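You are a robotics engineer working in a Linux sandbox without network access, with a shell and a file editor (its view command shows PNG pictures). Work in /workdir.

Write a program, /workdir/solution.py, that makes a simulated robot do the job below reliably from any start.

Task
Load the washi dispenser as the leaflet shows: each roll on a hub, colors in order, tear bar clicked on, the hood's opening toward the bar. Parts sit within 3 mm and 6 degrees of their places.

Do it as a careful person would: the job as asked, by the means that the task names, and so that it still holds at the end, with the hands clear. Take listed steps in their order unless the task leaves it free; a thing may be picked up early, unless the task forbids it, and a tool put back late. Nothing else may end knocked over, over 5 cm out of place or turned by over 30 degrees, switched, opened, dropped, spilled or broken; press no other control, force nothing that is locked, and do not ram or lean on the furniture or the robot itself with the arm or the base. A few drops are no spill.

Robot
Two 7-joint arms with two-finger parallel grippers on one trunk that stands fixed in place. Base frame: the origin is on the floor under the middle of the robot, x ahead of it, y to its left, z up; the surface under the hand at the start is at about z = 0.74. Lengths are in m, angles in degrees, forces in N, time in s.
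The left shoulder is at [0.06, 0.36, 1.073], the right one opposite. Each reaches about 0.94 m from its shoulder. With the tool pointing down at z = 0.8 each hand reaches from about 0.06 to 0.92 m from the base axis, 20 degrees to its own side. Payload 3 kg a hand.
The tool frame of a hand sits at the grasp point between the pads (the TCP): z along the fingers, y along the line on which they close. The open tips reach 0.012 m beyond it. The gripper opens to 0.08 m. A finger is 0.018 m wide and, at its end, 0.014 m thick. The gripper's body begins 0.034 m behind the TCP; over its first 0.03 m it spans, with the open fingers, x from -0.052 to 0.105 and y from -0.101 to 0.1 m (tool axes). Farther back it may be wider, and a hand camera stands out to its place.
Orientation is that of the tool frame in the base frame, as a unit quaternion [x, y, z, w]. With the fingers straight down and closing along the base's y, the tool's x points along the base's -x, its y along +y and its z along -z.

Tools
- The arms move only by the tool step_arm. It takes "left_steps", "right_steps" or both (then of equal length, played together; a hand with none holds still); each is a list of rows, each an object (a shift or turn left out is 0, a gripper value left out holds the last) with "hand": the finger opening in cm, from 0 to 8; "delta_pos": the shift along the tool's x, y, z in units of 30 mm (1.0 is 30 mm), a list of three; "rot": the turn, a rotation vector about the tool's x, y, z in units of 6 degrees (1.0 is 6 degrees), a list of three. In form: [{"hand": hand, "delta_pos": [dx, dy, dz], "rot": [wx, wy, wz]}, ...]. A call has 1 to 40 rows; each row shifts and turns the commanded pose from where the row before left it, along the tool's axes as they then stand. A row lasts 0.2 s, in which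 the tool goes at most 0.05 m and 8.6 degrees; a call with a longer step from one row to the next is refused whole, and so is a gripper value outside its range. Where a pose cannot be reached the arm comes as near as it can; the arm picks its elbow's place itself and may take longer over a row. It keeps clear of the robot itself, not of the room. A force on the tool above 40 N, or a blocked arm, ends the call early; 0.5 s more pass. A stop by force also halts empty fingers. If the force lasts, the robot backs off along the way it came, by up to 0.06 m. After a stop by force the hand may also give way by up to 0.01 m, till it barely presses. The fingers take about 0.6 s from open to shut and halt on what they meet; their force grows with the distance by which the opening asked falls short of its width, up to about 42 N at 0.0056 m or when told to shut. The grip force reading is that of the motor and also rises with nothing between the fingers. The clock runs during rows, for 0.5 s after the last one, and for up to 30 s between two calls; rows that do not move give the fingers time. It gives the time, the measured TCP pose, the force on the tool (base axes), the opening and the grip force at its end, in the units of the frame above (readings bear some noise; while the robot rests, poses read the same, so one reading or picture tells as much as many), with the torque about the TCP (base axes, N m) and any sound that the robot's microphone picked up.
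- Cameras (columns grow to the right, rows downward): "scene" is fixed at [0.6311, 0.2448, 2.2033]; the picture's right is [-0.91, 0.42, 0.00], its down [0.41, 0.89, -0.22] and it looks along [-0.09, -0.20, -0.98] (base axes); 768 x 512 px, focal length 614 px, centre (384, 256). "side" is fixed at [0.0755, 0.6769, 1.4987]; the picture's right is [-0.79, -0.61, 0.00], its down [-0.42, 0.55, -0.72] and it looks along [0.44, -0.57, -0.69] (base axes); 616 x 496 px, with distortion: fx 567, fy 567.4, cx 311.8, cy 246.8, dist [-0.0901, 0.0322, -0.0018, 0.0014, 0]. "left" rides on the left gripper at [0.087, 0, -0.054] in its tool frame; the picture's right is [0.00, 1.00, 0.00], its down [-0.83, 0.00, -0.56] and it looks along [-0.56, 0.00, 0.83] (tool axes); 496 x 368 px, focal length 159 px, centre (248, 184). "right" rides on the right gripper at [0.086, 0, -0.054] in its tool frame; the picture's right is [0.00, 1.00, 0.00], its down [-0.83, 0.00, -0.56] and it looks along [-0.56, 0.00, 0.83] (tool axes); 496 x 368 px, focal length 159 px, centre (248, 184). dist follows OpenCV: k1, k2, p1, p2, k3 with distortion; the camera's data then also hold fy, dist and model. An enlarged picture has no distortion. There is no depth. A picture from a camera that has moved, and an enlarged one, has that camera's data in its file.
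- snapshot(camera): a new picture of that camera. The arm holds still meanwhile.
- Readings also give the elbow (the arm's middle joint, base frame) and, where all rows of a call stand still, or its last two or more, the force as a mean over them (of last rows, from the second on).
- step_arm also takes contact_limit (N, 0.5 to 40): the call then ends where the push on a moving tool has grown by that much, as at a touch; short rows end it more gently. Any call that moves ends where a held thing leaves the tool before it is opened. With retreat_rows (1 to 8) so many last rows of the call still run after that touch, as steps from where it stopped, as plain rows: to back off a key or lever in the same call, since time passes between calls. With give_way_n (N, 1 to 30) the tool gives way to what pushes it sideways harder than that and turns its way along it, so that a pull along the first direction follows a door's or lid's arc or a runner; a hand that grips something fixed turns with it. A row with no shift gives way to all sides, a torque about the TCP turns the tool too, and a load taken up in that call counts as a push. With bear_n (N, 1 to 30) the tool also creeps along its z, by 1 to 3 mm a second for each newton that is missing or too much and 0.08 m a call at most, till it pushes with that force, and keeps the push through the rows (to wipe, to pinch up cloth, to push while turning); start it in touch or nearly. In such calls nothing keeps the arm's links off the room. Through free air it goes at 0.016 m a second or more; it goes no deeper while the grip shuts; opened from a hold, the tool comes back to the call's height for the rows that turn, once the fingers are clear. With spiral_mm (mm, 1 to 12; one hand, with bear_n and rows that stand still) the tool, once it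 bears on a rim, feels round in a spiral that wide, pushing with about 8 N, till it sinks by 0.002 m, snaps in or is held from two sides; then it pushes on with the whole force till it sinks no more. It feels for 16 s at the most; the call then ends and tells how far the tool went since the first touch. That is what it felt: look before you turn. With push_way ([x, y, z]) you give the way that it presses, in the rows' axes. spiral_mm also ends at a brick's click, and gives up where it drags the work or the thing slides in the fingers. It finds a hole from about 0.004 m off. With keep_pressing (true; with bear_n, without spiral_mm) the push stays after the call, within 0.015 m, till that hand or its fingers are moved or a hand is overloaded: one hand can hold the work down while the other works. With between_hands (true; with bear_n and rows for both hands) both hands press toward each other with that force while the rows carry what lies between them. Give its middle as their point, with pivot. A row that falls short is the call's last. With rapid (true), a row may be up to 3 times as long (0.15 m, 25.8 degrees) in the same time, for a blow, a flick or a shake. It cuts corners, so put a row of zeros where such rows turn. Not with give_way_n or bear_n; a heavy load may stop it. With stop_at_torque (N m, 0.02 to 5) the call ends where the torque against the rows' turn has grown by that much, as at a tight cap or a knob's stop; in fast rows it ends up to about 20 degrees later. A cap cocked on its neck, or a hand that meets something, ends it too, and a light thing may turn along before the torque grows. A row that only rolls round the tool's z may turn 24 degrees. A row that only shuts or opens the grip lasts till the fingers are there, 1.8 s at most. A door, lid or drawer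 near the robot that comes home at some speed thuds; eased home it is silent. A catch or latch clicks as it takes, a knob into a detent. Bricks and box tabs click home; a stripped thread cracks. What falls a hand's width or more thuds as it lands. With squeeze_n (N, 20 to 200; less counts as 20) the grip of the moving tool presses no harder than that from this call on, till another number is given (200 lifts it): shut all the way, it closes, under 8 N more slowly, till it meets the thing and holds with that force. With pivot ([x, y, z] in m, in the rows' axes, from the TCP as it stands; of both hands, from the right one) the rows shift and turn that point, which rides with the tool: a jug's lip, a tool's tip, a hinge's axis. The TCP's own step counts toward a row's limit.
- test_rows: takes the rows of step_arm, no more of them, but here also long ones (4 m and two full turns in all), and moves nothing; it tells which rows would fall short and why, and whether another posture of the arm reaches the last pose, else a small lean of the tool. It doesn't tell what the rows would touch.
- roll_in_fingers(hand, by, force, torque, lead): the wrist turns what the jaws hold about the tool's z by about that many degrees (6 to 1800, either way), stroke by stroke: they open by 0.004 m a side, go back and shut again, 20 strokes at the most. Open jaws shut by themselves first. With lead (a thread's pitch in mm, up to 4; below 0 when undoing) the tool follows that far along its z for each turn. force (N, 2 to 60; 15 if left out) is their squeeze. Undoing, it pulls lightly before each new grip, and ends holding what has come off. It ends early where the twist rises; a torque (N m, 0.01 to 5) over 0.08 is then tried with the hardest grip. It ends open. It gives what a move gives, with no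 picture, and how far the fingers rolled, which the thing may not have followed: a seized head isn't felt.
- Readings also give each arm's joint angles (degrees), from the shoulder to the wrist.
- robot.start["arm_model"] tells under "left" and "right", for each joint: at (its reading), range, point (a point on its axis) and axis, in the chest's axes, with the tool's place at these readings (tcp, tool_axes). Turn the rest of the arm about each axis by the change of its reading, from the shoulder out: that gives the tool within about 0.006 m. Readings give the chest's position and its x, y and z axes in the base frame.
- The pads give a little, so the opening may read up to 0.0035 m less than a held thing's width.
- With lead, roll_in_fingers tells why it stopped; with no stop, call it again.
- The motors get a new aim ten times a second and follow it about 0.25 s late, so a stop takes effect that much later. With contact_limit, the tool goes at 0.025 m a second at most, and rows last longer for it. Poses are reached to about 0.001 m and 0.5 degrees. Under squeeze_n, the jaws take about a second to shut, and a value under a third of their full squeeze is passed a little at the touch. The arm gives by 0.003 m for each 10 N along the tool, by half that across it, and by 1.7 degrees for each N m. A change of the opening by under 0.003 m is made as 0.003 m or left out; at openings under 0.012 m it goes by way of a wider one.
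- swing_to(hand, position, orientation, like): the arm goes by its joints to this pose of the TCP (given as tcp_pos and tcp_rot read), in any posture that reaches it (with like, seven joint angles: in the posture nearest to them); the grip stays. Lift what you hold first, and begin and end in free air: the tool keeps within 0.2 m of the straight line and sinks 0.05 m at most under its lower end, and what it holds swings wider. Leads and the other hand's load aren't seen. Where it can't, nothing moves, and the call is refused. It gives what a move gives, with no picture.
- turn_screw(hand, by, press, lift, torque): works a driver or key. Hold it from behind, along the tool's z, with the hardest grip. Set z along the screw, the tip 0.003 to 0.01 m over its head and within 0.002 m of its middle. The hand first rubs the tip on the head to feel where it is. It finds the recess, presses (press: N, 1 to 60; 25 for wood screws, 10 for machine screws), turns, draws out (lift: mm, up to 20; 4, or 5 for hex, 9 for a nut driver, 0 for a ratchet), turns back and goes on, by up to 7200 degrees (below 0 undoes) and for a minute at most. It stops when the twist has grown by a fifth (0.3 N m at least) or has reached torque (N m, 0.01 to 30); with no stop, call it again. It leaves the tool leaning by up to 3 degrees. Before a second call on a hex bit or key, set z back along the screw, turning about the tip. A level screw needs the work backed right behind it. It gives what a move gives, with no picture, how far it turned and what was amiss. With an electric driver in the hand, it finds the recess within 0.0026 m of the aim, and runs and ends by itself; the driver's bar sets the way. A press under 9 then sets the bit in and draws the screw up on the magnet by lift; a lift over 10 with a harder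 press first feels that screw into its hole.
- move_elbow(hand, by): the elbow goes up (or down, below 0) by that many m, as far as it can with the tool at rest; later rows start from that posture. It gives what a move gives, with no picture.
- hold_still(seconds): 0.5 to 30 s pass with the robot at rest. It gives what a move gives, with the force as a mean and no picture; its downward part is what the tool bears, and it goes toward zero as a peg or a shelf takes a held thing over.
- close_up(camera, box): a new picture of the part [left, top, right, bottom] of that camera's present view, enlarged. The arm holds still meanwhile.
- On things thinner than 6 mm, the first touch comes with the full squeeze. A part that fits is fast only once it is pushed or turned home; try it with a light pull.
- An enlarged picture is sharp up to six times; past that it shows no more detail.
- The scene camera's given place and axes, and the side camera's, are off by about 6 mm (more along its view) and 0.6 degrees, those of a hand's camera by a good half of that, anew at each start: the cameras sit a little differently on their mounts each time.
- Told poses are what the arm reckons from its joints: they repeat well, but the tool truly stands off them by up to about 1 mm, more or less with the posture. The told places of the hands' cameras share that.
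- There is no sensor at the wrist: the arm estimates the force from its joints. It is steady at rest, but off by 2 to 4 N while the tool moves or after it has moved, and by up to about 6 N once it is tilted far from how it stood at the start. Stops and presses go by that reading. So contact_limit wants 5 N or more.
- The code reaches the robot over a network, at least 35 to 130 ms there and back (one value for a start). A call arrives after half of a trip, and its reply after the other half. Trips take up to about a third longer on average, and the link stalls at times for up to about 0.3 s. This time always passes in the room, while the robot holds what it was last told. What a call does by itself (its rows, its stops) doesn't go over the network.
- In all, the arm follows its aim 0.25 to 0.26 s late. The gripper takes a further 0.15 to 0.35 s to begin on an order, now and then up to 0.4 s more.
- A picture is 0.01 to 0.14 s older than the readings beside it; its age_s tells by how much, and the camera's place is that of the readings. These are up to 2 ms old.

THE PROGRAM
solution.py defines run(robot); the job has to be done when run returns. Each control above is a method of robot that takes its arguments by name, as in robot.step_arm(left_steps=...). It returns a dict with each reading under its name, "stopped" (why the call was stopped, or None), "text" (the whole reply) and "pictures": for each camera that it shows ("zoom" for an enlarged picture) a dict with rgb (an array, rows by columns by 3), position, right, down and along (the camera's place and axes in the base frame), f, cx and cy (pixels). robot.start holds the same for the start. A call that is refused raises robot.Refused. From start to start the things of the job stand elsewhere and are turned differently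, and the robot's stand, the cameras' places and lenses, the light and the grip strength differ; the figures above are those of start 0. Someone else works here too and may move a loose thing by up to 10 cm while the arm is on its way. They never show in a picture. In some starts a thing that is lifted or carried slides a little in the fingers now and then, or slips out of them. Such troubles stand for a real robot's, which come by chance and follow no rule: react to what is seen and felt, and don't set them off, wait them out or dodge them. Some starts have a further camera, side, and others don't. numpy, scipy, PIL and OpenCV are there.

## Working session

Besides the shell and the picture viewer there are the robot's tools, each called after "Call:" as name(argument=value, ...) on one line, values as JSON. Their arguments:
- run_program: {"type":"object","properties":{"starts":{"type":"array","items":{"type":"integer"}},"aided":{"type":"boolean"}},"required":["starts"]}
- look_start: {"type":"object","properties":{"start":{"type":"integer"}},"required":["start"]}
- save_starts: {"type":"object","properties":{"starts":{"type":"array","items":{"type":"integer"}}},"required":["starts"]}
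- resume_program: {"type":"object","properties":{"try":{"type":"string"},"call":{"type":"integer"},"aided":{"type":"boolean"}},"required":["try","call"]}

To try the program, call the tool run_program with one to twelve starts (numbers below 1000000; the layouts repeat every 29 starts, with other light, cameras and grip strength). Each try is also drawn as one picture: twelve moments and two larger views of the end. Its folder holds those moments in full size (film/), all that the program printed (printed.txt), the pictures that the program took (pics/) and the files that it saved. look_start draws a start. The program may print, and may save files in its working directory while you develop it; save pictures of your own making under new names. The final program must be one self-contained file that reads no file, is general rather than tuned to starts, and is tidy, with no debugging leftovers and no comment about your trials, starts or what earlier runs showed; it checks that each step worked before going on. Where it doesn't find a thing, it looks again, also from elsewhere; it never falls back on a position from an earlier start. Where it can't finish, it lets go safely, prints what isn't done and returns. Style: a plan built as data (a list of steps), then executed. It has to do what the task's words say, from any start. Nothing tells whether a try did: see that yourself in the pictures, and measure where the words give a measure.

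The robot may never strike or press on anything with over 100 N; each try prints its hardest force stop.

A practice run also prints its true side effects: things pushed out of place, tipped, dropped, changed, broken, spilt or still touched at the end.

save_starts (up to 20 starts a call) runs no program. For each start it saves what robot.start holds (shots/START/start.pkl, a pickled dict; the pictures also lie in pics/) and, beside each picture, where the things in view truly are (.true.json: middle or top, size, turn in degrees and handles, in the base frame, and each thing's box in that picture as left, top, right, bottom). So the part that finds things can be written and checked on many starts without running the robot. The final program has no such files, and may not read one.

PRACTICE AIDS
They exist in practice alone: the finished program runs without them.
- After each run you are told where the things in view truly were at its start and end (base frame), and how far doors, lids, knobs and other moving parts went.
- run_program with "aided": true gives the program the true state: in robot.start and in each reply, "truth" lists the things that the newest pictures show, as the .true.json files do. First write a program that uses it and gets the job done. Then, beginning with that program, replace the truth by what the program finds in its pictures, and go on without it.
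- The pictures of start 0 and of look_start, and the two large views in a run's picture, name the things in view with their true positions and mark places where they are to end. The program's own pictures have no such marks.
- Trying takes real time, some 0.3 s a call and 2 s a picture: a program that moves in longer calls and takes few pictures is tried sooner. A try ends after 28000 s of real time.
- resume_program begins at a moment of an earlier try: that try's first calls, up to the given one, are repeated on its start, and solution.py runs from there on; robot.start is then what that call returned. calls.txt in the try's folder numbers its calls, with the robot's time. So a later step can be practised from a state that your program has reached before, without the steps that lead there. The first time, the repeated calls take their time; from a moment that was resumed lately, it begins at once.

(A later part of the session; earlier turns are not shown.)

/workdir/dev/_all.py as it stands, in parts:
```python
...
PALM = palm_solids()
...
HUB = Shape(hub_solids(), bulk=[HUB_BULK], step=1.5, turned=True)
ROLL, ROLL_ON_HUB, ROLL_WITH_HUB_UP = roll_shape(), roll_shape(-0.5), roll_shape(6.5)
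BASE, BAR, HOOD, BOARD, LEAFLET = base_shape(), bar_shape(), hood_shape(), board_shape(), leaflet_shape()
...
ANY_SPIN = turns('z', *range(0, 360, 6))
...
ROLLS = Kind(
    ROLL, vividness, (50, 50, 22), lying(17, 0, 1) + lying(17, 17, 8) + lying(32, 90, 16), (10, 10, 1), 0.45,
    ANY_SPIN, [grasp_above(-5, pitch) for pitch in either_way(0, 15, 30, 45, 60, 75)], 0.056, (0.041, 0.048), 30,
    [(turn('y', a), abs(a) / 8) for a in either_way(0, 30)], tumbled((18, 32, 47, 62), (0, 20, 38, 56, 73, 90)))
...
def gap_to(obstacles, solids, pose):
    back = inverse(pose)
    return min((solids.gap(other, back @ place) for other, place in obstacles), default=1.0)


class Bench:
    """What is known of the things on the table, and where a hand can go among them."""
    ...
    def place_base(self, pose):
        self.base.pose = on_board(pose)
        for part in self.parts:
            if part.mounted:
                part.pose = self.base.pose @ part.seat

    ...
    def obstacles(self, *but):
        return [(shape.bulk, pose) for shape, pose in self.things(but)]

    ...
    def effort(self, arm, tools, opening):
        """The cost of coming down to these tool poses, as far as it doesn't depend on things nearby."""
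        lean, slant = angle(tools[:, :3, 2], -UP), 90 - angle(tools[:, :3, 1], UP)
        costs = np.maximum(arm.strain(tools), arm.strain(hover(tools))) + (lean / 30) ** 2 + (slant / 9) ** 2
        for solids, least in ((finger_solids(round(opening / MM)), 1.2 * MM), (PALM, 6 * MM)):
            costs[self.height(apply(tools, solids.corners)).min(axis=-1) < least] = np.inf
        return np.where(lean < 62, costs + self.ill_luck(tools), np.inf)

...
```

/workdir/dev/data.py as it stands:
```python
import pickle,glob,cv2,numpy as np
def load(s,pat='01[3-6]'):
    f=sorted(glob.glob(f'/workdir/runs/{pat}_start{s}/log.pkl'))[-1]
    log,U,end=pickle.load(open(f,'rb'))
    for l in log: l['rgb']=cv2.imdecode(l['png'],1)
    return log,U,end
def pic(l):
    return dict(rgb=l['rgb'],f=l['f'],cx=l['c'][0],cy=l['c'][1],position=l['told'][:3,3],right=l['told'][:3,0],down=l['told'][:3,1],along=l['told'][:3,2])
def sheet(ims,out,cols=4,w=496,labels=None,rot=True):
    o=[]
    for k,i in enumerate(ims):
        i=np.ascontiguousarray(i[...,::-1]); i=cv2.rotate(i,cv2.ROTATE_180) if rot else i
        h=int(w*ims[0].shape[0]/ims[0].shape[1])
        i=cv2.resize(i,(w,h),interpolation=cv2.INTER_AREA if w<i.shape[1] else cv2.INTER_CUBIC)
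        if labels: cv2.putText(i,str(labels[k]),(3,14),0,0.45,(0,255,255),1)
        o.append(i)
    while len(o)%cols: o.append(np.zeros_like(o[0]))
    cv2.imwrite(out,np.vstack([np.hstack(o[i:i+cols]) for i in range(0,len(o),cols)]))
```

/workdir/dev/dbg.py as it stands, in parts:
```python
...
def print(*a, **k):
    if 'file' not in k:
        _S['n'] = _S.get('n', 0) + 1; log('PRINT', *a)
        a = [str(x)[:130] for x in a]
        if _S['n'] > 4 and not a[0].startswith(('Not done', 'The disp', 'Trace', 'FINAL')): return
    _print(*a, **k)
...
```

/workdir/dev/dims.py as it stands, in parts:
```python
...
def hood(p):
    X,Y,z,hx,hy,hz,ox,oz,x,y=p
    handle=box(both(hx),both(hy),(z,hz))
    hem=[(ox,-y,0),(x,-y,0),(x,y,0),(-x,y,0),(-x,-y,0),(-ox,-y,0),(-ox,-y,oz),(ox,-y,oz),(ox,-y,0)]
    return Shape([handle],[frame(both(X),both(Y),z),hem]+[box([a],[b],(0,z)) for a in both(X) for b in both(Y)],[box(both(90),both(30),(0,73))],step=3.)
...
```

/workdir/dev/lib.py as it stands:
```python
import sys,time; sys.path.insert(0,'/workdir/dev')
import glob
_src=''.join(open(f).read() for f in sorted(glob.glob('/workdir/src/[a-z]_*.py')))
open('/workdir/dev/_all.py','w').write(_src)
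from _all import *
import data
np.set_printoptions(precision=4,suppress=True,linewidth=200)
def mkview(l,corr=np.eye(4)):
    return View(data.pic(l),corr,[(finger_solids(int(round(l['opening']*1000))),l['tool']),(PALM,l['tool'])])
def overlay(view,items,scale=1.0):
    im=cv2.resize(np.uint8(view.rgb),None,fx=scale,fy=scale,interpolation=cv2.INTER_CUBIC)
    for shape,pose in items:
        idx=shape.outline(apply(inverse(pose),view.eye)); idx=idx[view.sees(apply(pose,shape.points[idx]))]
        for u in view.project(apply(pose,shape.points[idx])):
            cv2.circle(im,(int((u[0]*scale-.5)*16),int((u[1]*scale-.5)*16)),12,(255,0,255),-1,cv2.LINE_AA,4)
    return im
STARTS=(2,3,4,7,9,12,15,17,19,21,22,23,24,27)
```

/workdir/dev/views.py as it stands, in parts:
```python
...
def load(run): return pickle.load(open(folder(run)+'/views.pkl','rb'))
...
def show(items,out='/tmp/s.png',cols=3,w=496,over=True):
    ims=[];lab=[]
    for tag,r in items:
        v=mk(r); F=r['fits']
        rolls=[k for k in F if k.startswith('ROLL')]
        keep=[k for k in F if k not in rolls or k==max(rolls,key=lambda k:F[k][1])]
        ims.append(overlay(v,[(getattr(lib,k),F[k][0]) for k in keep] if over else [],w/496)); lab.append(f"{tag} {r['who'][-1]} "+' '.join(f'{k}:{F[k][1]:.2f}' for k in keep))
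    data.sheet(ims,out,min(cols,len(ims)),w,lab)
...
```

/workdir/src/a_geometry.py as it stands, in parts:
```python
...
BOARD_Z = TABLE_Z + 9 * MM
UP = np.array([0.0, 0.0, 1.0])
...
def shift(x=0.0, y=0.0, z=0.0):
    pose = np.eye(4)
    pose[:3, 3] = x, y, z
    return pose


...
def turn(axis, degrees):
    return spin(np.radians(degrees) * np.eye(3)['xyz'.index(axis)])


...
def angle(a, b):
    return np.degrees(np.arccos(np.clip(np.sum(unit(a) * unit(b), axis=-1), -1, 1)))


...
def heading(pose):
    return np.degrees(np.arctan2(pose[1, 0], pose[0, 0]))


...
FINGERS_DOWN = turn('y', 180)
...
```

Call:
run_program(starts=[3,12,17,2,7,25], aided=true)

```text
start 3: the program ran to its end; ended at 2088 s after 1686 calls; force stops 0; side effects: none; picture: runs/018_start3/film.png
truly, at the start (base frame, m): dispenser base middle [0.475, -0.162, 0.773], turned -174.0 degrees; tape hub middle [0.617, -0.258, 0.763], turned -174.0 degrees; wide washi roll middle [0.54, 0.112, 0.757], turned -133.0 degrees; tape hub middle [0.533, -0.449, 0.763], turned -141.0 degrees; wide washi roll middle [0.345, 0.082, 0.756], turned -37.0 degrees; tape hub middle [0.439, -0.507, 0.755], turned -131.0 degrees; wide washi roll middle [0.367, -0.027, 0.757], turned -176.0 degrees; tape hub middle [0.317, -0.306, 0.754], turned -88.0 degrees; wide washi roll middle [0.385, 0.232, 0.757], turned 89.0 degrees; tape hub middle [0.442, -0.372, 0.763], turned -151.0 degrees; wide washi roll middle [0.655, 0.104, 0.756], turned -48.0 degrees; dispenser hood middle [0.522, 0.267, 0.785], turned 163.0 degrees; tear bar middle [0.381, -0.492, 0.756], turned -100.0 degrees; dispenser board middle [0.5, -0.1, 0.749], turned -90.0 degrees; dispenser leaflet middle [0.812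, -0.114, 0.873], turned -92.0 degrees; burnisher middle [0.385, -0.79, 0.752], turned -86.0 degrees
truly, at the end (base frame, m): dispenser base middle [0.476, -0.162, 0.773], turned -175.0 degrees; tape hub middle [0.54, -0.164, 0.789], turned 95.0 degrees; wide washi roll middle [0.54, -0.164, 0.788], turned 95.0 degrees; tape hub middle [0.508, -0.166, 0.789], turned 95.0 degrees; wide washi roll middle [0.508, -0.166, 0.788], turned 95.0 degrees; tape hub middle [0.444, -0.172, 0.789], turned -84.0 degrees; wide washi roll middle [0.476, -0.171, 0.788], turned 95.0 degrees; tape hub middle [0.411, -0.176, 0.789], turned 96.0 degrees; wide washi roll middle [0.443, -0.173, 0.788], turned 96.0 degrees; tape hub middle [0.476, -0.17, 0.789], turned -85.0 degrees; wide washi roll middle [0.411, -0.176, 0.788], turned 96.0 degrees; dispenser hood middle [0.522, 0.267, 0.785], turned 163.0 degrees; tear bar middle [0.472, -0.125, 0.781], turned 5.0 degrees; caddy middle [0.535, -0.83, 0.757], turned -90.0 degrees; burnisher middle [0.385, -0.79, 0.752], turned -86.0 degrees
put a hub into roll 5: the left arm has no way to its goal
put a hub into roll 5: the left arm has no way to its goal
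check the rolls: the roll 4 does not sit in its place
put a hub into roll 4: the hub is not in sight
Not done: put a hub into roll 4; hang roll 4 in its bay; check the rolls; put the hood on

start 12: the program ran to its end; ended at 850 s after 694 calls; force stops 0; side effects: none; picture: runs/018_start12/film.png
truly, at the start (base frame, m): dispenser base middle [0.587, -0.053, 0.773], turned -175.0 degrees; tape hub middle [0.836, -0.142, 0.755], turned -94.0 degrees; wide washi roll middle [0.756, -0.07, 0.757], turned -159.0 degrees; tape hub middle [0.528, -0.389, 0.763], turned -137.0 degrees; wide washi roll middle [0.551, -0.144, 0.757], turned -88.0 degrees; tape hub middle [0.687, -0.337, 0.763], turned -32.0 degrees; wide washi roll middle [0.667, 0.209, 0.757], turned 123.0 degrees; tape hub middle [0.473, -0.238, 0.755], turned 48.0 degrees; wide washi roll middle [0.495, 0.221, 0.754], turned -52.0 degrees; tape hub middle [0.659, -0.403, 0.763], turned 17.0 degrees; wide washi roll middle [0.516, 0.125, 0.757], turned 122.0 degrees; dispenser hood middle [0.756, 0.086, 0.785], turned 79.0 degrees; tear bar middle [0.73, -0.355, 0.763], turned -90.0 degrees; dispenser board middle [0.652, -0.11, 0.749], turned -90.0 degrees
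truly, at the end (base frame, m): dispenser base middle [0.587, -0.053, 0.773], turned -175.0 degrees; tape hub middle [0.648, 0.089, 0.764], turned -102.0 degrees; wide washi roll middle [0.651, -0.056, 0.788], turned 95.0 degrees; tape hub middle [0.554, -0.064, 0.789], turned 95.0 degrees; wide washi roll middle [0.619, -0.058, 0.788], turned 95.0 degrees; tape hub middle [0.651, -0.056, 0.789], turned -85.0 degrees; wide washi roll middle [0.554, -0.064, 0.788], turned 95.0 degrees; tape hub middle [0.522, -0.067, 0.789], turned 95.0 degrees; wide washi roll middle [0.522, -0.067, 0.788], turned 95.0 degrees; tape hub middle [0.619, -0.058, 0.789], turned 95.0 degrees; wide washi roll middle [0.516, 0.125, 0.757], turned 122.0 degrees; dispenser hood middle [0.756, 0.086, 0.785], turned 79.0 degrees; tear bar middle [0.73, -0.355, 0.763], turned -90.0 degrees; burnisher middle [0.535, -0.79, 0.752], turned -86.0 degrees; caddy middle [0.685, -0.83, 0.757], turned -90.0 degrees
Not done: put a hub into roll 5; hang roll 5 in its bay; click the tear bar on; check the rolls; put the hood on

start 17: the program ran to its end; ended at 1023 s after 839 calls; force stops 0; side effects: none; picture: runs/018_start17/film.png
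truly, at the start (base frame, m): dispenser base middle [0.645, -0.02, 0.773], turned 77.0 degrees; tape hub middle [0.471, -0.141, 0.763], turned 174.0 degrees; wide washi roll middle [0.452, 0.386, 0.754], turned 97.0 degrees; tape hub middle [0.522, -0.27, 0.763], turned 86.0 degrees; wide washi roll middle [0.477, -0.016, 0.757], turned -6.0 degrees; tape hub middle [0.549, -0.365, 0.763], turned -103.0 degrees; wide washi roll middle [0.579, 0.167, 0.757], turned 73.0 degrees; tape hub middle [0.769, -0.17, 0.754], turned 16.0 degrees; wide washi roll middle [0.535, 0.251, 0.757], turned -96.0 degrees; tape hub middle [0.469, -0.335, 0.763], turned -16.0 degrees; wide washi roll middle [0.635, 0.298, 0.757], turned -12.0 degrees; dispenser hood middle [0.742, 0.253, 0.785], turned -80.0 degrees; tear bar middle [0.663, -0.266, 0.755], turned 29.0 degrees; dispenser board middle [0.6, 0.0, 0.749], turned -90.0 degrees; burnisher middle [0.485, -0.69, 0.752], turned -86.0 degrees
truly, at the end (base frame, m): dispenser base middle [0.645, -0.02, 0.773], turned 77.0 degrees; tape hub middle [0.637, -0.018, 0.789], turned -13.0 degrees; wide washi roll middle [0.622, -0.081, 0.788], turned -13.0 degrees; tape hub middle [0.645, 0.015, 0.789], turned -13.0 degrees; wide washi roll middle [0.63, -0.048, 0.788], turned 167.0 degrees; tape hub middle [0.63, -0.049, 0.789], turned 167.0 degrees; wide washi roll middle [0.637, -0.017, 0.788], turned 167.0 degrees; tape hub middle [0.652, 0.045, 0.789], turned -13.0 degrees; wide washi roll middle [0.645, 0.015, 0.788], turned 167.0 degrees; tape hub middle [0.622, -0.081, 0.789], turned -13.0 degrees; wide washi roll middle [0.652, 0.046, 0.788], turned -13.0 degrees; dispenser hood middle [0.742, 0.253, 0.785], turned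 -80.0 degrees; tear bar middle [0.627, -0.28, 0.755], turned 29.0 degrees; burnisher middle [0.485, -0.69, 0.752], turned -86.0 degrees; caddy middle [0.635, -0.73, 0.757], turned -90.0 degrees
put a hub into roll 4: it found no way there; nothing moved
put a hub into roll 4: it found no way there; nothing moved
put a hub into roll 4: the right arm did not get where it was sent (stopped in row 3 (right hand): the held thing left the tool; t
put a hub into roll 5: the hub is not where it was
Not done: click the tear bar on; check the rolls; put the hood on

start 2: the program ran to its end; ended at 1774 s after 1284 calls; force stops 0; side effects: none; picture: runs/018_start2/film.png
truly, at the start (base frame, m): dispenser base middle [0.57, 0.029, 0.773], turned 138.0 degrees; tape hub middle [0.439, -0.354, 0.755], turned 13.0 degrees; wide washi roll middle [0.728, -0.012, 0.757], turned -57.0 degrees; tape hub middle [0.625, -0.208, 0.763], turned -121.0 degrees; wide washi roll middle [0.756, 0.156, 0.755], turned 38.0 degrees; tape hub middle [0.555, -0.266, 0.763], turned 116.0 degrees; wide washi roll middle [0.435, 0.3, 0.753], turned 112.0 degrees; tape hub middle [0.534, -0.134, 0.763], turned 20.0 degrees; wide washi roll middle [0.513, 0.438, 0.755], turned -121.0 degrees; tape hub middle [0.721, -0.177, 0.763], turned 172.0 degrees; wide washi roll middle [0.543, 0.246, 0.757], turned 159.0 degrees; dispenser hood middle [0.66, 0.293, 0.785], turned 81.0 degrees; tear bar middle [0.68, -0.195, 0.763], turned -90.0 degrees; dispenser board middle [0.6, 0.05, 0.749], turned -90.0 degrees; burnisher middle [0.485, -0.64, 0.752], turned -86.0 degrees
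truly, at the end (base frame, m): dispenser base middle [0.57, 0.029, 0.773], turned 138.0 degrees; tape hub middle [0.516, 0.066, 0.789], turned 48.0 degrees; wide washi roll middle [0.613, -0.019, 0.788], turned -132.0 degrees; tape hub middle [0.589, 0.002, 0.789], turned 48.0 degrees; wide washi roll middle [0.589, 0.002, 0.788], turned 48.0 degrees; tape hub middle [0.564, 0.023, 0.789], turned 48.0 degrees; wide washi roll middle [0.564, 0.024, 0.788], turned -132.0 degrees; tape hub middle [0.541, 0.046, 0.789], turned 48.0 degrees; wide washi roll middle [0.54, 0.046, 0.788], turned -132.0 degrees; tape hub middle [0.613, -0.019, 0.789], turned -132.0 degrees; wide washi roll middle [0.516, 0.066, 0.788], turned 48.0 degrees; dispenser hood middle [0.66, 0.293, 0.785], turned 81.0 degrees; tear bar middle [0.595, 0.057, 0.781], turned -42.0 degrees; burnisher middle [0.485, -0.64, 0.752], turned -86.0 degrees; caddy middle [0.635, -0.68, 0.757], turned -90.0 degrees
check the rolls: the roll 4 does not sit in its place
put a hub into roll 4: the hub is not in sight
put a hub into roll 4: the hub is not in sight
put a hub into roll 4: the hub is not in sight
Not done: put a hub into roll 4; hang roll 4 in its bay; check the rolls; put the hood on

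start 7: the program ran to its end; ended at 1620 s after 1195 calls; force stops 0; side effects: none; picture: runs/018_start7/film.png
truly, at the start (base frame, m): dispenser base middle [0.56, 0.027, 0.773], turned 130.0 degrees; tape hub middle [0.491, -0.197, 0.763], turned -157.0 degrees; wide washi roll middle [0.705, 0.011, 0.757], turned 25.0 degrees; tape hub middle [0.504, -0.395, 0.755], turned 6.0 degrees; wide washi roll middle [0.517, 0.246, 0.757], turned 11.0 degrees; tape hub middle [0.647, -0.307, 0.763], turned 126.0 degrees; wide washi roll middle [0.548, 0.388, 0.757], turned 97.0 degrees; tape hub middle [0.598, -0.125, 0.763], turned 26.0 degrees; wide washi roll middle [0.604, 0.203, 0.757], turned 161.0 degrees; tape hub middle [0.53, -0.272, 0.763], turned -63.0 degrees; wide washi roll middle [0.458, 0.351, 0.754], turned 116.0 degrees; dispenser hood middle [0.736, 0.335, 0.784], turned -21.0 degrees; tear bar middle [0.698, -0.235, 0.763], turned -90.0 degrees; dispenser board middle [0.62, 0.011, 0.749], turned -90.0 degrees
truly, at the end (base frame, m): dispenser base middle [0.56, 0.028, 0.773], turned 130.0 degrees; tape hub middle [0.596, -0.028, 0.789], turned -140.0 degrees; wide washi roll middle [0.595, -0.027, 0.788], turned -140.0 degrees; tape hub middle [0.512, 0.073, 0.789], turned -140.0 degrees; wide washi roll middle [0.575, -0.002, 0.788], turned -140.0 degrees; tape hub middle [0.575, -0.002, 0.789], turned -140.0 degrees; wide washi roll middle [0.554, 0.024, 0.788], turned -140.0 degrees; tape hub middle [0.554, 0.023, 0.789], turned -140.0 degrees; wide washi roll middle [0.533, 0.048, 0.788], turned -140.0 degrees; tape hub middle [0.534, 0.048, 0.789], turned 40.0 degrees; wide washi roll middle [0.512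, 0.073, 0.788], turned -140.0 degrees; dispenser hood middle [0.736, 0.335, 0.784], turned -21.0 degrees; tear bar middle [0.589, 0.051, 0.781], turned -50.0 degrees; burnisher middle [0.485, -0.69, 0.752], turned -86.0 degrees; caddy middle [0.635, -0.73, 0.757], turned -90.0 degrees
check the rolls: the roll 4 does not sit in its place
hang roll 4 in its bay: no hand can get at the roll 4
put a hub into roll 4: the hub is not in sight
put a hub into roll 4: the hub is not in sight
Not done: put a hub into roll 4; hang roll 4 in its bay; check the rolls; put the hood on

start 25: the program ran to its end; ended at 605 s after 507 calls; force stops 0; side effects: none; picture: runs/018_start25/film.png
truly, at the start (base frame, m): dispenser base middle [0.681, -0.16, 0.773], turned -90.0 degrees; tape hub middle [0.811, -0.213, 0.763], turned -172.0 degrees; wide washi roll middle [0.573, 0.081, 0.757], turned 110.0 degrees; tape hub middle [0.715, -0.47, 0.763], turned -94.0 degrees; wide washi roll middle [0.853, -0.1, 0.757], turned -114.0 degrees; tape hub middle [0.612, -0.442, 0.763], turned 78.0 degrees; wide washi roll middle [0.544, -0.106, 0.753], turned -82.0 degrees; tape hub middle [0.749, -0.311, 0.763], turned -3.0 degrees; wide washi roll middle [0.575, 0.218, 0.757], turned -43.0 degrees; tape hub middle [0.727, -0.413, 0.763], turned 78.0 degrees; wide washi roll middle [0.554, -0.224, 0.754], turned -66.0 degrees; dispenser hood middle [0.782, 0.064, 0.785], turned 153.0 degrees; tear bar middle [0.824, -0.417, 0.762], turned -111.0 degrees; dispenser board middle [0.712, -0.153, 0.749], turned -88.0 degrees
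truly, at the end (base frame, m): dispenser base middle [0.681, -0.16, 0.773], turned -90.0 degrees; tape hub middle [0.811, -0.213, 0.763], turned -172.0 degrees; wide washi roll middle [0.689, -0.095, 0.788], turned 1.0 degrees; tape hub middle [0.689, -0.095, 0.789], turned 1.0 degrees; wide washi roll middle [0.853, -0.1, 0.757], turned -114.0 degrees; tape hub middle [0.612, -0.442, 0.763], turned 78.0 degrees; wide washi roll middle [0.544, -0.106, 0.753], turned -82.0 degrees; tape hub middle [0.749, -0.311, 0.763], turned -3.0 degrees; wide washi roll middle [0.575, 0.218, 0.757], turned -43.0 degrees; tape hub middle [0.727, -0.413, 0.763], turned 78.0 degrees; wide washi roll middle [0.554, -0.224, 0.754], turned -66.0 degrees; dispenser hood middle [0.782, 0.064, 0.785], turned 153.0 degrees; tear bar middle [0.824, -0.417, 0.762], turned -111.0 degrees; burnisher middle [0.585, -0.79, 0.752], turned -86.0 degrees; caddy middle [0.735, -0.83, 0.757], turned -90.0 degrees
put a hub into roll 2: no hand can get at the roll 2
put a hub into roll 2: no hand can get at the roll 2
put a hub into roll 2: no hand can get at the roll 2
put a hub into roll 2: no hand can get at the roll 2
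Not done: put a hub into roll 2; hang roll 2 in its bay; put a hub into roll 3; hang roll 3 in its bay; put a hub into roll 4; han
```

```bash
cd /workdir; for s in 3 2 7; do grep -A8 -m1 "> check_assembly" runs/018_start$s/log.txt | grep -v travel | cut -c1-200; done; echo; grep -v travel runs/018_start12/log.txt | tail -32 | cut -c1-180; echo;  grep -v travel runs/018_start17/log.txt | tail -22 | cut -c1-180
```

```text
  761 c632 v146  > check_assembly
  771 c638 v148    track BASE:0.38 base BASE (0.475,-0.161,0.773) t0 y-174.5 err(-0.7,0.6,0.4) T0 Y-175.0
  771 c638 v148    ! confirm_mounted the roll 4 does not sit in its place BASE:0.38 ROLL_ON_HUB:0.47
  771 c638 v148   ! check_assembly the roll 4 does not sit in its place BASE:0.38 ROLL_ON_HUB:0.47
  771 c638 v148  PRINT check the rolls: the roll 4 does not sit in its place
  771 c638 v148  > withdraw
  643 c515 v104  > check_assembly
  658 c523 v106    track BASE:0.30 base BASE (0.571,0.030,0.773) t0 y138.3 err(0.5,0.8,0.4) T0 Y138.0
  658 c523 v106    ! confirm_mounted the roll 4 does not sit in its place BASE:0.30 ROLL_ON_HUB:0.43
  658 c523 v106   ! check_assembly the roll 4 does not sit in its place BASE:0.30 ROLL_ON_HUB:0.43
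  658 c523 v106  PRINT check the rolls: the roll 4 does not sit in its place
  658 c523 v106  > withdraw
  605 c491 v96   > check_assembly
  620 c499 v98     track BASE:0.41 base BASE (0.561,0.028,0.773) t0 y129.7 err(1.0,0.3,0.4) T0 Y130.0
  620 c499 v98     ! confirm_mounted the roll 4 does not sit in its place BASE:0.41 ROLL_ON_HUB:0.40
  620 c499 v98    ! check_assembly the roll 4 does not sit in its place BASE:0.41 ROLL_ON_HUB:0.40
  620 c499 v98   PRINT check the rolls: the roll 4 does not sit in its place
  620 c499 v98   > withdraw

  784 c634 v112    choose hub right cost 3.1 (0.650,0.088,0.772) yaw-15 lean7
  787 c637 v113    inspect HUB:0.71 hub HUB (0.646,0.089,0.764) t78 err(-0.4,0.4,-0.6) T79
  787 c637 v113    choose hub right cost 3.1 (0.650,0.088,0.772) yaw-15 lean7
  792 c641 v113    feel short 0.3
  795 c643 v113    > set_down right
  797 c646 v114     measure_load HUB:0.51 w33.8 held(5.7,-0.1,7.8) ax(-57,-0,-5) hub HUB (0.644,0.089,0.819) t79 err(-0.7,-0.5,-0.7) T79
  801 c649 v114     feel short 0.7
  803 c652 v115     inspect HUB:0.69 hub HUB (0.645,0.090,0.765) t78 err(-0.8,-0.4,-0.3) T79
  803 c652 v115  > insert_hub roll 5
  803 c652 v115   choose none
  803 c652 v115   > ferry
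  803 c652 v115    choose hub right cost 3.1 (0.649,0.089,0.772) yaw-15 lean7
  806 c655 v116    inspect HUB:0.72 hub HUB (0.645,0.089,0.764) t78 err(-0.9,-0.6,-0.6) T79
  806 c655 v116    choose hub right cost 3.1 (0.649,0.088,0.772) yaw-15 lean7
  812 c659 v116    feel short 0.9
  816 c663 v116    > set_down right
  818 c666 v117     measure_load HUB:0.52 w33.8 held(5.7,0.4,8.2) ax(-57,-0,-5) hub HUB (0.645,0.089,0.819) t79 err(-0.3,-0.1,-0.9) T79
  823 c670 v117     feel short 0.3
  825 c673 v118     inspect HUB:0.71 hub HUB (0.644,0.089,0.764) t79 err(-0.7,-0.1,0.1) T79
  825 c673 v118  > insert_hub roll 5
  825 c673 v118   choose none
  825 c673 v118   > ferry
  825 c673 v118    choose hub right cost 3.1 (0.648,0.088,0.772) yaw-15 lean6
  828 c676 v119    inspect HUB:0.73 hub HUB (0.645,0.089,0.764) t79 err(-0.4,-0.0,-0.1) T79
  828 c676 v119    choose hub right cost 3.1 (0.649,0.088,0.771) yaw-15 lean6
  834 c680 v119    feel short 0.4
  836 c682 v119    > set_down right
  838 c685 v120     measure_load HUB:0.42 w33.6 held(6.3,-0.4,7.5) ax(-57,0,0) hub HUB (0.644,0.090,0.819) t84 err(-0.3,-0.4,-0.5) T79
  843 c689 v120     feel short 1.2
  845 c692 v121     inspect HUB:0.74 hub HUB (0.647,0.089,0.764) t79 err(-1.0,-0.4,0.2) T79
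  850 c694 v121  PRINT Not done: put a hub into roll 5; hang roll 5 in its bay; click the tear bar on; check the rolls; put the hood on
  850 c694 v121  END cpu 100

        roll 5 ROLL_ON_HUB (0.650,0.047,0.788) t90 err(-2.3,1.1,0.5) T90 h-75
        hood HOOD (0.739,0.254,0.786) t1 y99.4 err(-2.8,0.8,1.0) T0 Y-80.0
        tear bar BAR (0.628,-0.278,0.756) t91 y-151.0 err(0.9,2.4,0.9) T90 Y29.0 [6s]
  978 c812 v230  > click_bar tear bar
  998 c820 v232   examine BAR:0.69 tear bar BAR (0.627,-0.279,0.755) t91 y-151.2 err(-0.3,0.8,-0.2) T90 Y29.0 holes 0.30 [4s]
  998 c820 v232   > turn_bar_over tear bar
  998 c820 v232    choose none
  998 c820 v232    ! turn_bar_over no hand can get at the tear bar BAR:0.69
  998 c820 v232   ! click_bar no hand can get at the tear bar BAR:0.69
  998 c820 v232  PRINT click the tear bar on: no hand can get at the tear bar
  998 c820 v232  > withdraw
 1011 c833 v239  survey 
        base BASE (0.643,-0.018,0.773) t0 y77.0 err(-1.8,1.7,0.4) T0 Y77.0
        roll 1 ROLL_ON_HUB (0.621,-0.080,0.788) t90 err(-1.4,1.1,0.5) T90 h5
        roll 2 ROLL_ON_HUB (0.628,-0.048,0.788) t90 err(-2.1,-0.2,0.5) T90 h25
        roll 3 ROLL_ON_HUB (0.635,-0.016,0.788) t90 err(-1.8,0.5,0.5) T90 h48
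        roll 4 ROLL_ON_HUB (0.643,0.015,0.788) t90 err(-2.4,0.3,0.5) T90 h117
        roll 5 ROLL_ON_HUB (0.650,0.047,0.788) t90 err(-2.1,1.0,0.5) T90 h-75
        hood HOOD (0.739,0.254,0.786) t1 y99.2 err(-2.7,0.8,0.9) T0 Y-80.0
        tear bar BAR (0.627,-0.279,0.755) t92 y-151.3 err(-0.4,1.2,0.4) T90 Y29.0 [6s]
 1023 c837 v239  PRINT Not done: click the tear bar on; check the rolls; put the hood on
 1023 c837 v239  END cpu 200
```

```bash
cd /workdir; python - <<'E'
import sys; sys.path.insert(0,'/workdir/dev')
from views import *
it=[]
for s,idx in ((3,(147,148)),(7,(97,98))):
    V=load(f'018_start{s}'); it+=[(f'{s}:{i}',V[i-1]) for i in idx]
V=load('018_start17'); it+=[(f'17:{i}',V[i-1]) for i in (231,232)]
show(it,cols=3,w=496,over=False)
E
grep -v -E "travel|test_rows" runs/018_start17/log.txt | grep -A22 -m1 "> click_bar" | cut -c1-180
```

```text
  747 c646 v152  > click_bar tear bar
  758 c652 v154   examine BAR:0.63 tear bar BAR (0.662,-0.266,0.754) t89 y-151.1 err(-0.9,-0.0,-0.9) T90 Y29.0 holes 0.38 [4s]
  758 c652 v154   > turn_bar_over tear bar
  758 c652 v154    choose tear bar right cost 0.8 (0.689,-0.253,0.764) yaw29 lean1
  765 c655 v155    inspect BAR:0.64 tear bar BAR (0.662,-0.266,0.754) t89 y-151.1 err(-0.9,-0.1,-0.8) T90 Y29.0
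  765 c655 v155    choose tear bar right cost 0.9 (0.689,-0.253,0.764) yaw29 lean1
  770 c659 v155     STOP stopped in row 5 (right hand): the force on the tool changed by as much as was asked; the commanded pose now lies on the row's line, as far along as t
  770 c659 v155    feel short 3.6
  770 c659 v155    ! turn_bar_over the fingers met something on the way to the tear bar BAR:0.64
  770 c659 v155   ! click_bar the fingers met something on the way to the tear bar BAR:0.64
  770 c659 v155  PRINT click the tear bar on: the fingers met something on the way to the tear bar
  770 c659 v155  > withdraw
  779 c676 v166  survey 
        base BASE (0.643,-0.018,0.773) t0 y77.0 err(-1.9,1.6,0.4) T0 Y77.0
        roll 1 ROLL_ON_HUB (0.621,-0.080,0.788) t90 err(-1.5,1.0,0.5) T90 h5
        roll 2 ROLL_ON_HUB (0.628,-0.048,0.788) t90 err(-2.2,-0.3,0.5) T90 h25
        roll 3 ROLL_ON_HUB (0.635,-0.017,0.788) t90 err(-1.9,0.4,0.5) T90 h48
        roll 4 ROLL_ON_HUB (0.642,0.015,0.788) t90 err(-2.6,0.1,0.5) T90 h117
        roll 5 ROLL_ON_HUB (0.650,0.047,0.788) t90 err(-2.3,0.9,0.5) T90 h-75
        hood HOOD (0.739,0.254,0.786) t1 y99.4 err(-2.9,0.7,0.9) T0 Y-80.0
        tear bar BAR (0.627,-0.279,0.756) t92 y-151.3 err(-0.3,1.3,0.6) T90 Y29.0 [9s]
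  779 c676 v166  > click_bar tear bar
  801 c684 v168   examine BAR:0.69 tear bar BAR (0.627,-0.279,0.755) t90 y-151.1 err(-0.3,1.0,-0.5) T90 Y29.0 holes 0.40 [3s]
```

View /tmp/s.png

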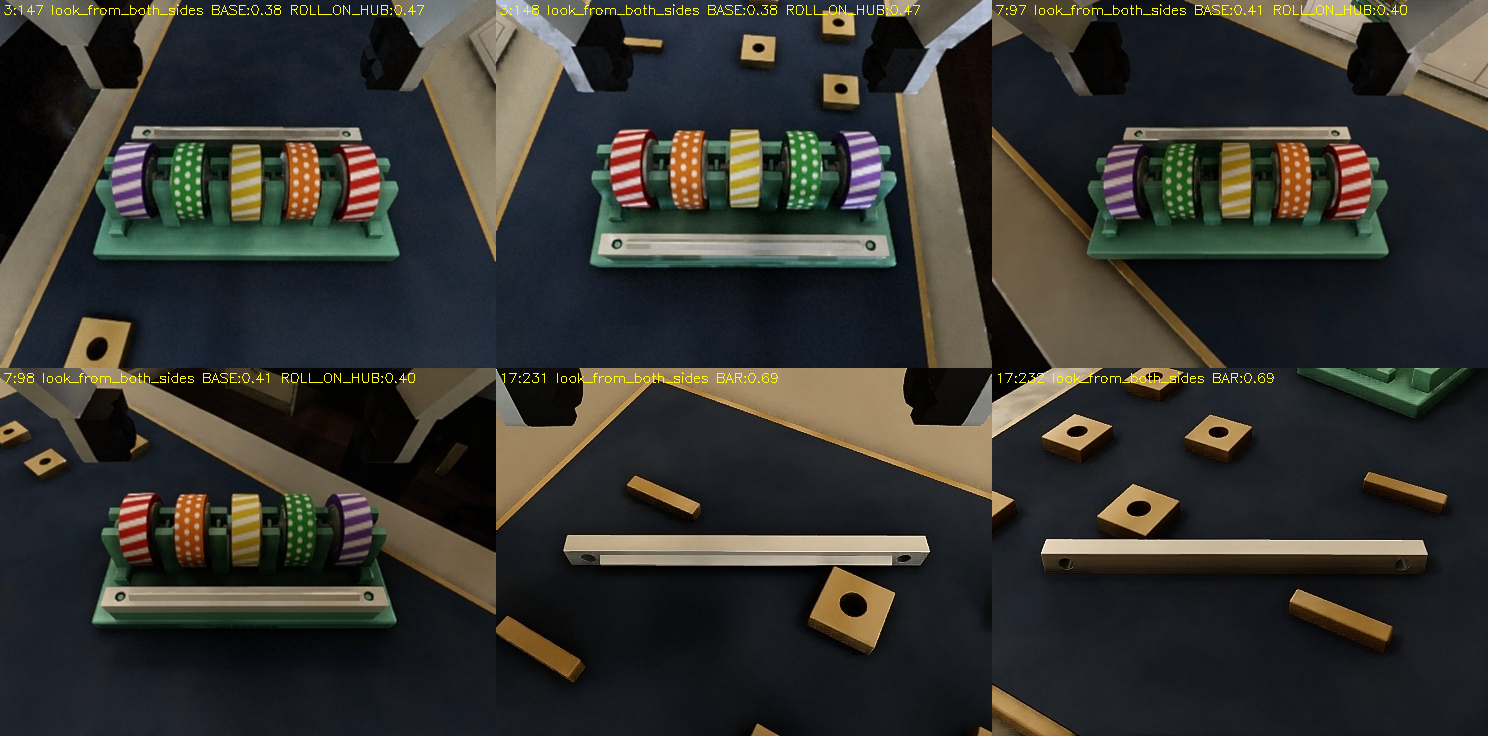

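```bash
cd /workdir; grep -m2 -A13 " survey" runs/018_start25/log.txt | tail -13 | cut -c1-120; grep travel runs/018_start17/log.txt | sed -n '14,62p' | cut -c1-130 | awk '{$2="";$3="";print}'; grep -c unwind runs/018*/log.txt; grep -B3 -A3 -m1 "no way there" runs/018_start17/log.txt | cut -c1-260
```

```text
        base BASE (0.680,-0.160,0.773) t0 y-89.5 err(-0.6,0.0,0.4) T0 Y-90.0
        roll 1 ROLL (0.572,0.081,0.758) t1 err(-1.2,-0.1,0.8) T0 h3
        roll 2 ROLL (0.851,-0.101,0.757) t1 err(-1.8,-0.7,0.1) T0 h26
        roll 3 ROLL (0.543,-0.106,0.755) t14 err(-1.0,-0.0,1.7) T14 h46
        roll 4 ROLL (0.575,0.218,0.759) t1 err(-0.2,-0.5,1.6) T0 h115
        roll 5 ROLL (0.553,-0.224,0.753) t16 err(-1.1,-0.3,-0.9) T16 h-77
        hood HOOD (0.782,0.064,0.783) t1 y152.7 err(0.2,-0.2,-1.9) T0 Y153.0
        tear bar BAR (0.824,-0.422,0.758) t5 y68.5 err(0.3,-5.5,-3.7) T5 Y-111.0
        hub HUB (0.748,-0.312,0.765) t0 err(-1.0,-1.0,2.4) T0
        hub HUB (0.810,-0.214,0.765) t0 err(-1.5,-1.3,2.4) T0
        hub HUB (0.726,-0.413,0.766) t0 err(-0.9,-0.4,2.9) T0
        hub HUB (0.714,-0.470,0.766) t0 err(-0.5,0.4,2.7) T0
        hub HUB (0.612,-0.442,0.764) t2 err(-0.3,-0.5,1.4) T0 [13s]
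49   travel r (0.665,-0.020,0.903) yaw180 lean0 J(-5,46,44,90,-35,60,-131)
55   travel r (0.600,-0.200,1.029) yaw0 lean8 J(-4,10,21,112,-1,67,17)
58   travel l (0.600,0.201,1.031) yaw-0 lean8 J(-8,10,25,112,-2,67,17)
81   travel r (0.549,-0.601,1.050) yaw0 lean0 J(-25,1,-1,121,0,58,-26)
86   travel l (0.447,0.387,0.819) yaw120 lean31 J(-17,8,10,154,81,27,36)
98   travel l (0.529,0.082,0.822) yaw15 lean15 J(4,30,24,120,-3,44,44)
109   travel l (0.547,0.600,1.051) yaw0 lean0 J(-26,0,-0,121,-0,58,-26)
112   travel r (0.470,-0.334,0.832) yaw47 lean15 J(-12,11,17,146,-22,38,-23)
125   travel r (0.525,0.082,0.822) yaw156 lean15 J(16,41,32,106,-53,44,-74)
140   travel r (0.548,-0.601,1.048) yaw-0 lean0 J(-31,1,5,121,-0,58,-26)
144   travel l (0.527,0.080,0.827) yaw-62 lean2 J(6,25,23,129,-19,28,-18)
156   travel l (0.527,0.090,0.883) yaw-90 lean45 J(-51,47,70,140,6,12,-87)
162   travel r (0.525,0.029,0.914) yaw91 lean45 J(6,21,32,125,70,27,-119)
176   travel l (0.552,0.601,1.050) yaw0 lean0 J(-138,-4,111,120,4,59,-29)
179   travel r (0.617,-0.092,0.849) yaw77 lean0 J(35,30,-10,112,8,38,-56)
194   travel r (0.548,-0.363,0.836) yaw71 lean15 J(29,19,-26,136,-10,34,-58)
206   travel r (0.477,-0.017,0.819) yaw-47 lean15 J(55,26,-18,125,38,38,54)
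220   travel r (0.550,-0.601,1.049) yaw0 lean0 J(28,2,-54,121,2,58,-28)
227   travel l (0.474,-0.016,0.827) yaw167 lean1 J(-103,-31,146,123,30,36,-172)
240   travel l (0.526,0.030,0.882) yaw-90 lean45 J(-113,-24,140,128,91,51,-132)
245   travel r (0.529,-0.031,0.914) yaw89 lean44 J(142,-37,-111,134,29,14,-96)
261   travel l (0.551,0.600,1.052) yaw-0 lean0 J(-140,-2,113,121,2,58,-28)
264   travel r (0.626,-0.059,0.849) yaw77 lean0 J(164,-47,-130,104,-45,52,-22)
280   travel r (0.548,-0.599,1.051) yaw-0 lean0 J(70,-32,-87,119,-36,67,-1)
285   travel l (0.468,-0.139,0.831) yaw-17 lean1 J(-96,-42,143,104,36,44,12)
299   travel l (0.580,0.170,0.822) yaw96 lean30 J(-116,-37,130,125,83,54,51)
319   travel l (0.579,0.167,0.827) yaw-177 lean2 J(-123,-29,146,126,31,31,-177)
332   travel l (0.528,0.031,0.883) yaw-90 lean45 J(-112,-24,139,128,90,52,-131)
337   travel r (0.528,-0.031,0.915) yaw91 lean44 J(129,-66,-106,132,-53,22,-37)
353   travel l (0.552,0.600,1.050) yaw-0 lean0 J(-139,-3,112,120,4,59,-29)
355   travel r (0.634,-0.027,0.850) yaw77 lean0 J(162,-58,-120,97,-58,61,-16)
371   travel r (0.772,-0.166,0.822) yaw1 lean2 J(162,-68,-127,72,-55,68,38)
383   travel r (0.771,-0.167,1.039) yaw1 lean2 J(160,-57,-114,64,-51,88,34)
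386   travel r (0.533,0.019,0.831) yaw-30 lean1 J(164,-53,-120,110,-58,54,103)
396   travel r (0.597,-0.198,1.031) yaw-0 lean8 J(125,-49,-91,109,-45,83,48)
399   travel l (0.597,0.201,1.029) yaw-0 lean8 J(-120,-12,134,112,11,67,8)
412   travel l (0.549,0.601,1.049) yaw0 lean0 J(-134,-4,107,121,4,59,-29)
415   travel r (0.532,0.019,0.834) yaw-29 lean16 J(159,-62,-115,106,-48,59,92)
426   travel r (0.532,0.018,1.041) yaw-29 lean16 J(151,-49,-98,101,-34,77,90)
428   travel r (0.535,0.018,0.831) yaw-15 lean16 J(161,-64,-115,102,-49,65,79)
439   travel r (0.600,-0.200,1.030) yaw0 lean8 J(125,-49,-92,109,-45,82,47)
442   travel l (0.599,0.200,1.029) yaw-0 lean8 J(-116,-14,128,112,14,68,7)
456   travel l (0.550,0.600,1.051) yaw-0 lean0 J(-131,-3,104,121,4,59,-29)
459   travel r (0.536,0.021,0.833) yaw-16 lean16 J(161,-63,-115,102,-48,65,79)
469   ! travel the right arm did not get where it was sent (stopped in row 3 (right hand): the held thing left the t
469   ! travel the right arm did not get where it was sent (stopped in row 3 (right hand): the held thing left the to
474   travel r (0.599,-0.199,1.030) yaw-0 lean8 J(125,-49,-91,108,-45,83,47)
477   travel l (0.600,0.200,1.030) yaw0 lean8 J(-115,-14,127,111,14,68,6)
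491   travel l (0.550,0.600,1.050) yaw0 lean0 J(-128,-4,101,121,5,59,-30)
runs/018_start12/log.txt:1
runs/018_start17/log.txt:1
runs/018_start2/log.txt:0
runs/018_start25/log.txt:0
runs/018_start3/log.txt:1
runs/018_start7/log.txt:0
  379 c326 v80     test_rows: right hand would fall short: row 6, 7, 8, 9 (row 6: joint 1 at its end (1 is at the shoulder); short by 0.012 m and 2.0 degrees; another posture of the arm reac
  379 c327 v80     test_rows: right hand would fall short: row 5, 6, 7, 8, 9 (row 5: joint 1 at its end (1 is at the shoulder); short by 0.014 m and 6.0 degrees; another posture of the arm r
  383 c329 v80     travel r (0.771,-0.167,1.039) yaw1 lean2 J(160,-57,-114,64,-51,88,34)
  383 c329 v80   PRINT put a hub into roll 4: it found no way there; nothing moved
  383 c329 v80   > withdraw
  383 c329 v80   > empty_hands
  383 c329 v80    > set_down right
```

```bash
cd /workdir; ls shots | tr '\n' ' '; cat > dev/plan.py <<'E'
import sys; sys.path.insert(0,'/workdir/dev')
from lib import *
import pickle,glob
class R:
    Refused=RuntimeError
    def __init__(s): s.start=pickle.load(open('/workdir/shots/0/start.pkl','rb'))
def fake(board,yaw=-90):
    b=Bench(R()); b.board=shift(*board,BOARD_Z)@turn('z',yaw); b.leaflet=b.board@shift(0,0.21,-0.005)@turn('x',60)
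    for a in b.arms: a.pose=a.rest
    return b
def restore(run,i=-1):
    st=pickle.load(open(sorted(glob.glob(f'/workdir/runs/{run}' if '_' in str(run) else f'/workdir/runs/*_start{run}'))[-1]+'/bench.pkl','rb'))[i]
    b=fake((0,0)); b.board,b.leaflet=st['board'],st['leaflet']
    import lib
    for p,(pose,shape,mounted) in zip(b.parts,st['parts']): p.pose,p.shape,p.mounted=pose,getattr(lib,shape),mounted
    return b
E
cat > /tmp/t.py <<'E'
import sys; sys.path.insert(0,'/workdir/dev')
from plan import *
from views import load
V=load('018_start25')
b=fake((0.712,-0.153),-88)
b.leaflet=[r['fits']['LEAFLET'][0] for r in V if 'LEAFLET' in r['fits']][0]; print(b.leaflet)
b.place_base(shift(0.68,-0.16)@turn('z',-89.5)); b.rolls[0].mounted=True; b.place_base(b.base.pose)
r=b.rolls[1]; r.pose=shift(0.851,-0.101,0.757)
b.hood.pose=shift(0.782,0.064,0.749)@turn('z',152.7)
b.hubs[0].pose=shift(0.81,-0.214,0.764)
names={id(BOARD.bulk):'board',id(LEAFLET.bulk):'leaf',id(BASE.bulk):'base',id(HOOD.bulk):'hood',id(HUB.bulk):'hub',id(ROLL.bulk):'roll'}
for arm in b.arms:
  for g in ROLLS.grasps:
    tools=r.pose@ANY_SPIN@g; e=b.effort(arm,tools,0.056)
    best=None
    for i in np.flatnonzero(e<np.inf):
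        gaps={names[id(s)]:round(1000*gap_to([(s,p)],PALM,tools[i])) for s,p in b.obstacles(r)}
        m=min(gaps.values())
        if best is None or m>best[0]: best=(m,round(e[i],1),round(heading(tools[i]@FINGERS_DOWN)),round(angle(tools[i][:3,2],-UP)),gaps)
    print(arm.side,(e<np.inf).sum(),best)
E
python /tmp/t.py
```

```text
0 1 10 11 12 13 14 15 16 17 18 19 2 20 21 22 23 24 25 26 27 28 3 4 5 6 7 8 9 [[-0.0339  0.4957 -0.8678  0.9278]
 [-0.9993 -0.0281  0.0229 -0.1314]
 [-0.013   0.868   0.4963  0.7408]
 [ 0.      0.      0.      1.    ]]
left 0 None
left 0 None
left 0 None
left 0 None
left 0 None
left 0 None
left 0 None
left 0 None
left 0 None
left 0 None
left 0 None
right 0 None
right 0 None
right 0 None
right 21 (13, np.float64(1.5), 42, 30, {'board': 111, 'leaf': 39, 'base': 13, 'roll': 34, 'hood': 35, 'hub': 16})
right 15 (21, np.float64(2.3), 36, 15, {'board': 124, 'leaf': 37, 'base': 26, 'roll': 42, 'hood': 21, 'hub': 27})
right 0 None
right 10 (16, np.float64(3.4), -150, 15, {'board': 56, 'leaf': 44, 'base': 46, 'roll': 57, 'hood': 16, 'hub': 41})
right 16 (19, np.float64(3.5), -120, 30, {'board': 122, 'leaf': 22, 'base': 19, 'roll': 21, 'hood': 47, 'hub': 25})
right 19 (21, np.float64(6.7), -150, 45, {'board': 91, 'leaf': 53, 'base': 29, 'roll': 26, 'hood': 24, 'hub': 21})
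right 0 None
right 0 None
```

```bash
cd /workdir; grep -A22 -m1 "> insert_hub roll 2" runs/018_start25/log.txt | cut -c1-200; python dev/views.py 018_start25 $(grep -A22 -m1 "> insert_hub roll 2" runs/018_start25/log.txt | grep -m1 inspect | awk '{print substr($3,2)}')
```

```text
  154 c135 v46   > insert_hub roll 2
  154 c135 v46    > ferry
  154 c135 v46     choose roll 2 right cost 2.8 (0.850,-0.102,0.766) yaw35 lean15
  160 c137 v46      travel l (0.551,0.600,1.049) yaw-0 lean0 J(7,1,-33,120,1,59,-27)
  165 c139 v46     travel r (0.850,-0.100,0.823) yaw35 lean15 J(-142,-75,136,50,56,56,-37)
  165 c140 v47     inspect ROLL:0.84 roll 2 ROLL (0.852,-0.100,0.754) t1 err(-1.0,-0.1,-2.9) T0
  165 c140 v47     choose none
  165 c140 v47     ! ferry no hand can get at the roll 2 ROLL:0.84
  165 c140 v47    ! insert_hub no hand can get at the roll 2 ROLL:0.84
  165 c140 v47   PRINT put a hub into roll 2: no hand can get at the roll 2
  165 c140 v47   > withdraw
  171 c144 v47    travel r (0.712,-0.355,1.030) yaw0 lean8 J(-131,-46,112,86,40,84,-23)
  175 c146 v47    travel l (0.715,0.048,1.030) yaw1 lean8 J(32,42,-12,62,11,84,21)
  175 c163 v64   survey 
        base BASE (0.679,-0.160,0.773) t0 y-89.6 err(-1.9,-0.1,0.4) T0 Y-90.0
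        roll 1 ROLL_ON_HUB (0.687,-0.095,0.788) t90 err(-2.1,0.1,0.5) T90 h3
        roll 2 ROLL (0.851,-0.101,0.757) t0 err(-1.8,-1.1,-0.0) T0 h27
        roll 3 ROLL (0.543,-0.106,0.755) t14 err(-1.2,-0.3,1.6) T14 h47
        roll 4 ROLL (0.575,0.217,0.758) t1 err(-0.3,-0.6,1.4) T0 h114
        roll 5 ROLL (0.552,-0.224,0.752) t16 err(-2.5,-0.3,-2.3) T16 h-78
        hood HOOD (0.782,0.064,0.780) t1 y152.4 err(0.2,0.5,-4.6) T0 Y153.0
        tear bar BAR (0.820,-0.416,0.765) t6 y68.5 err(-4.1,1.5,2.8) T5 Y-111.0
        hub HUB (0.746,-0.312,0.763) t0 err(-2.6,-1.3,0.4) T0
```

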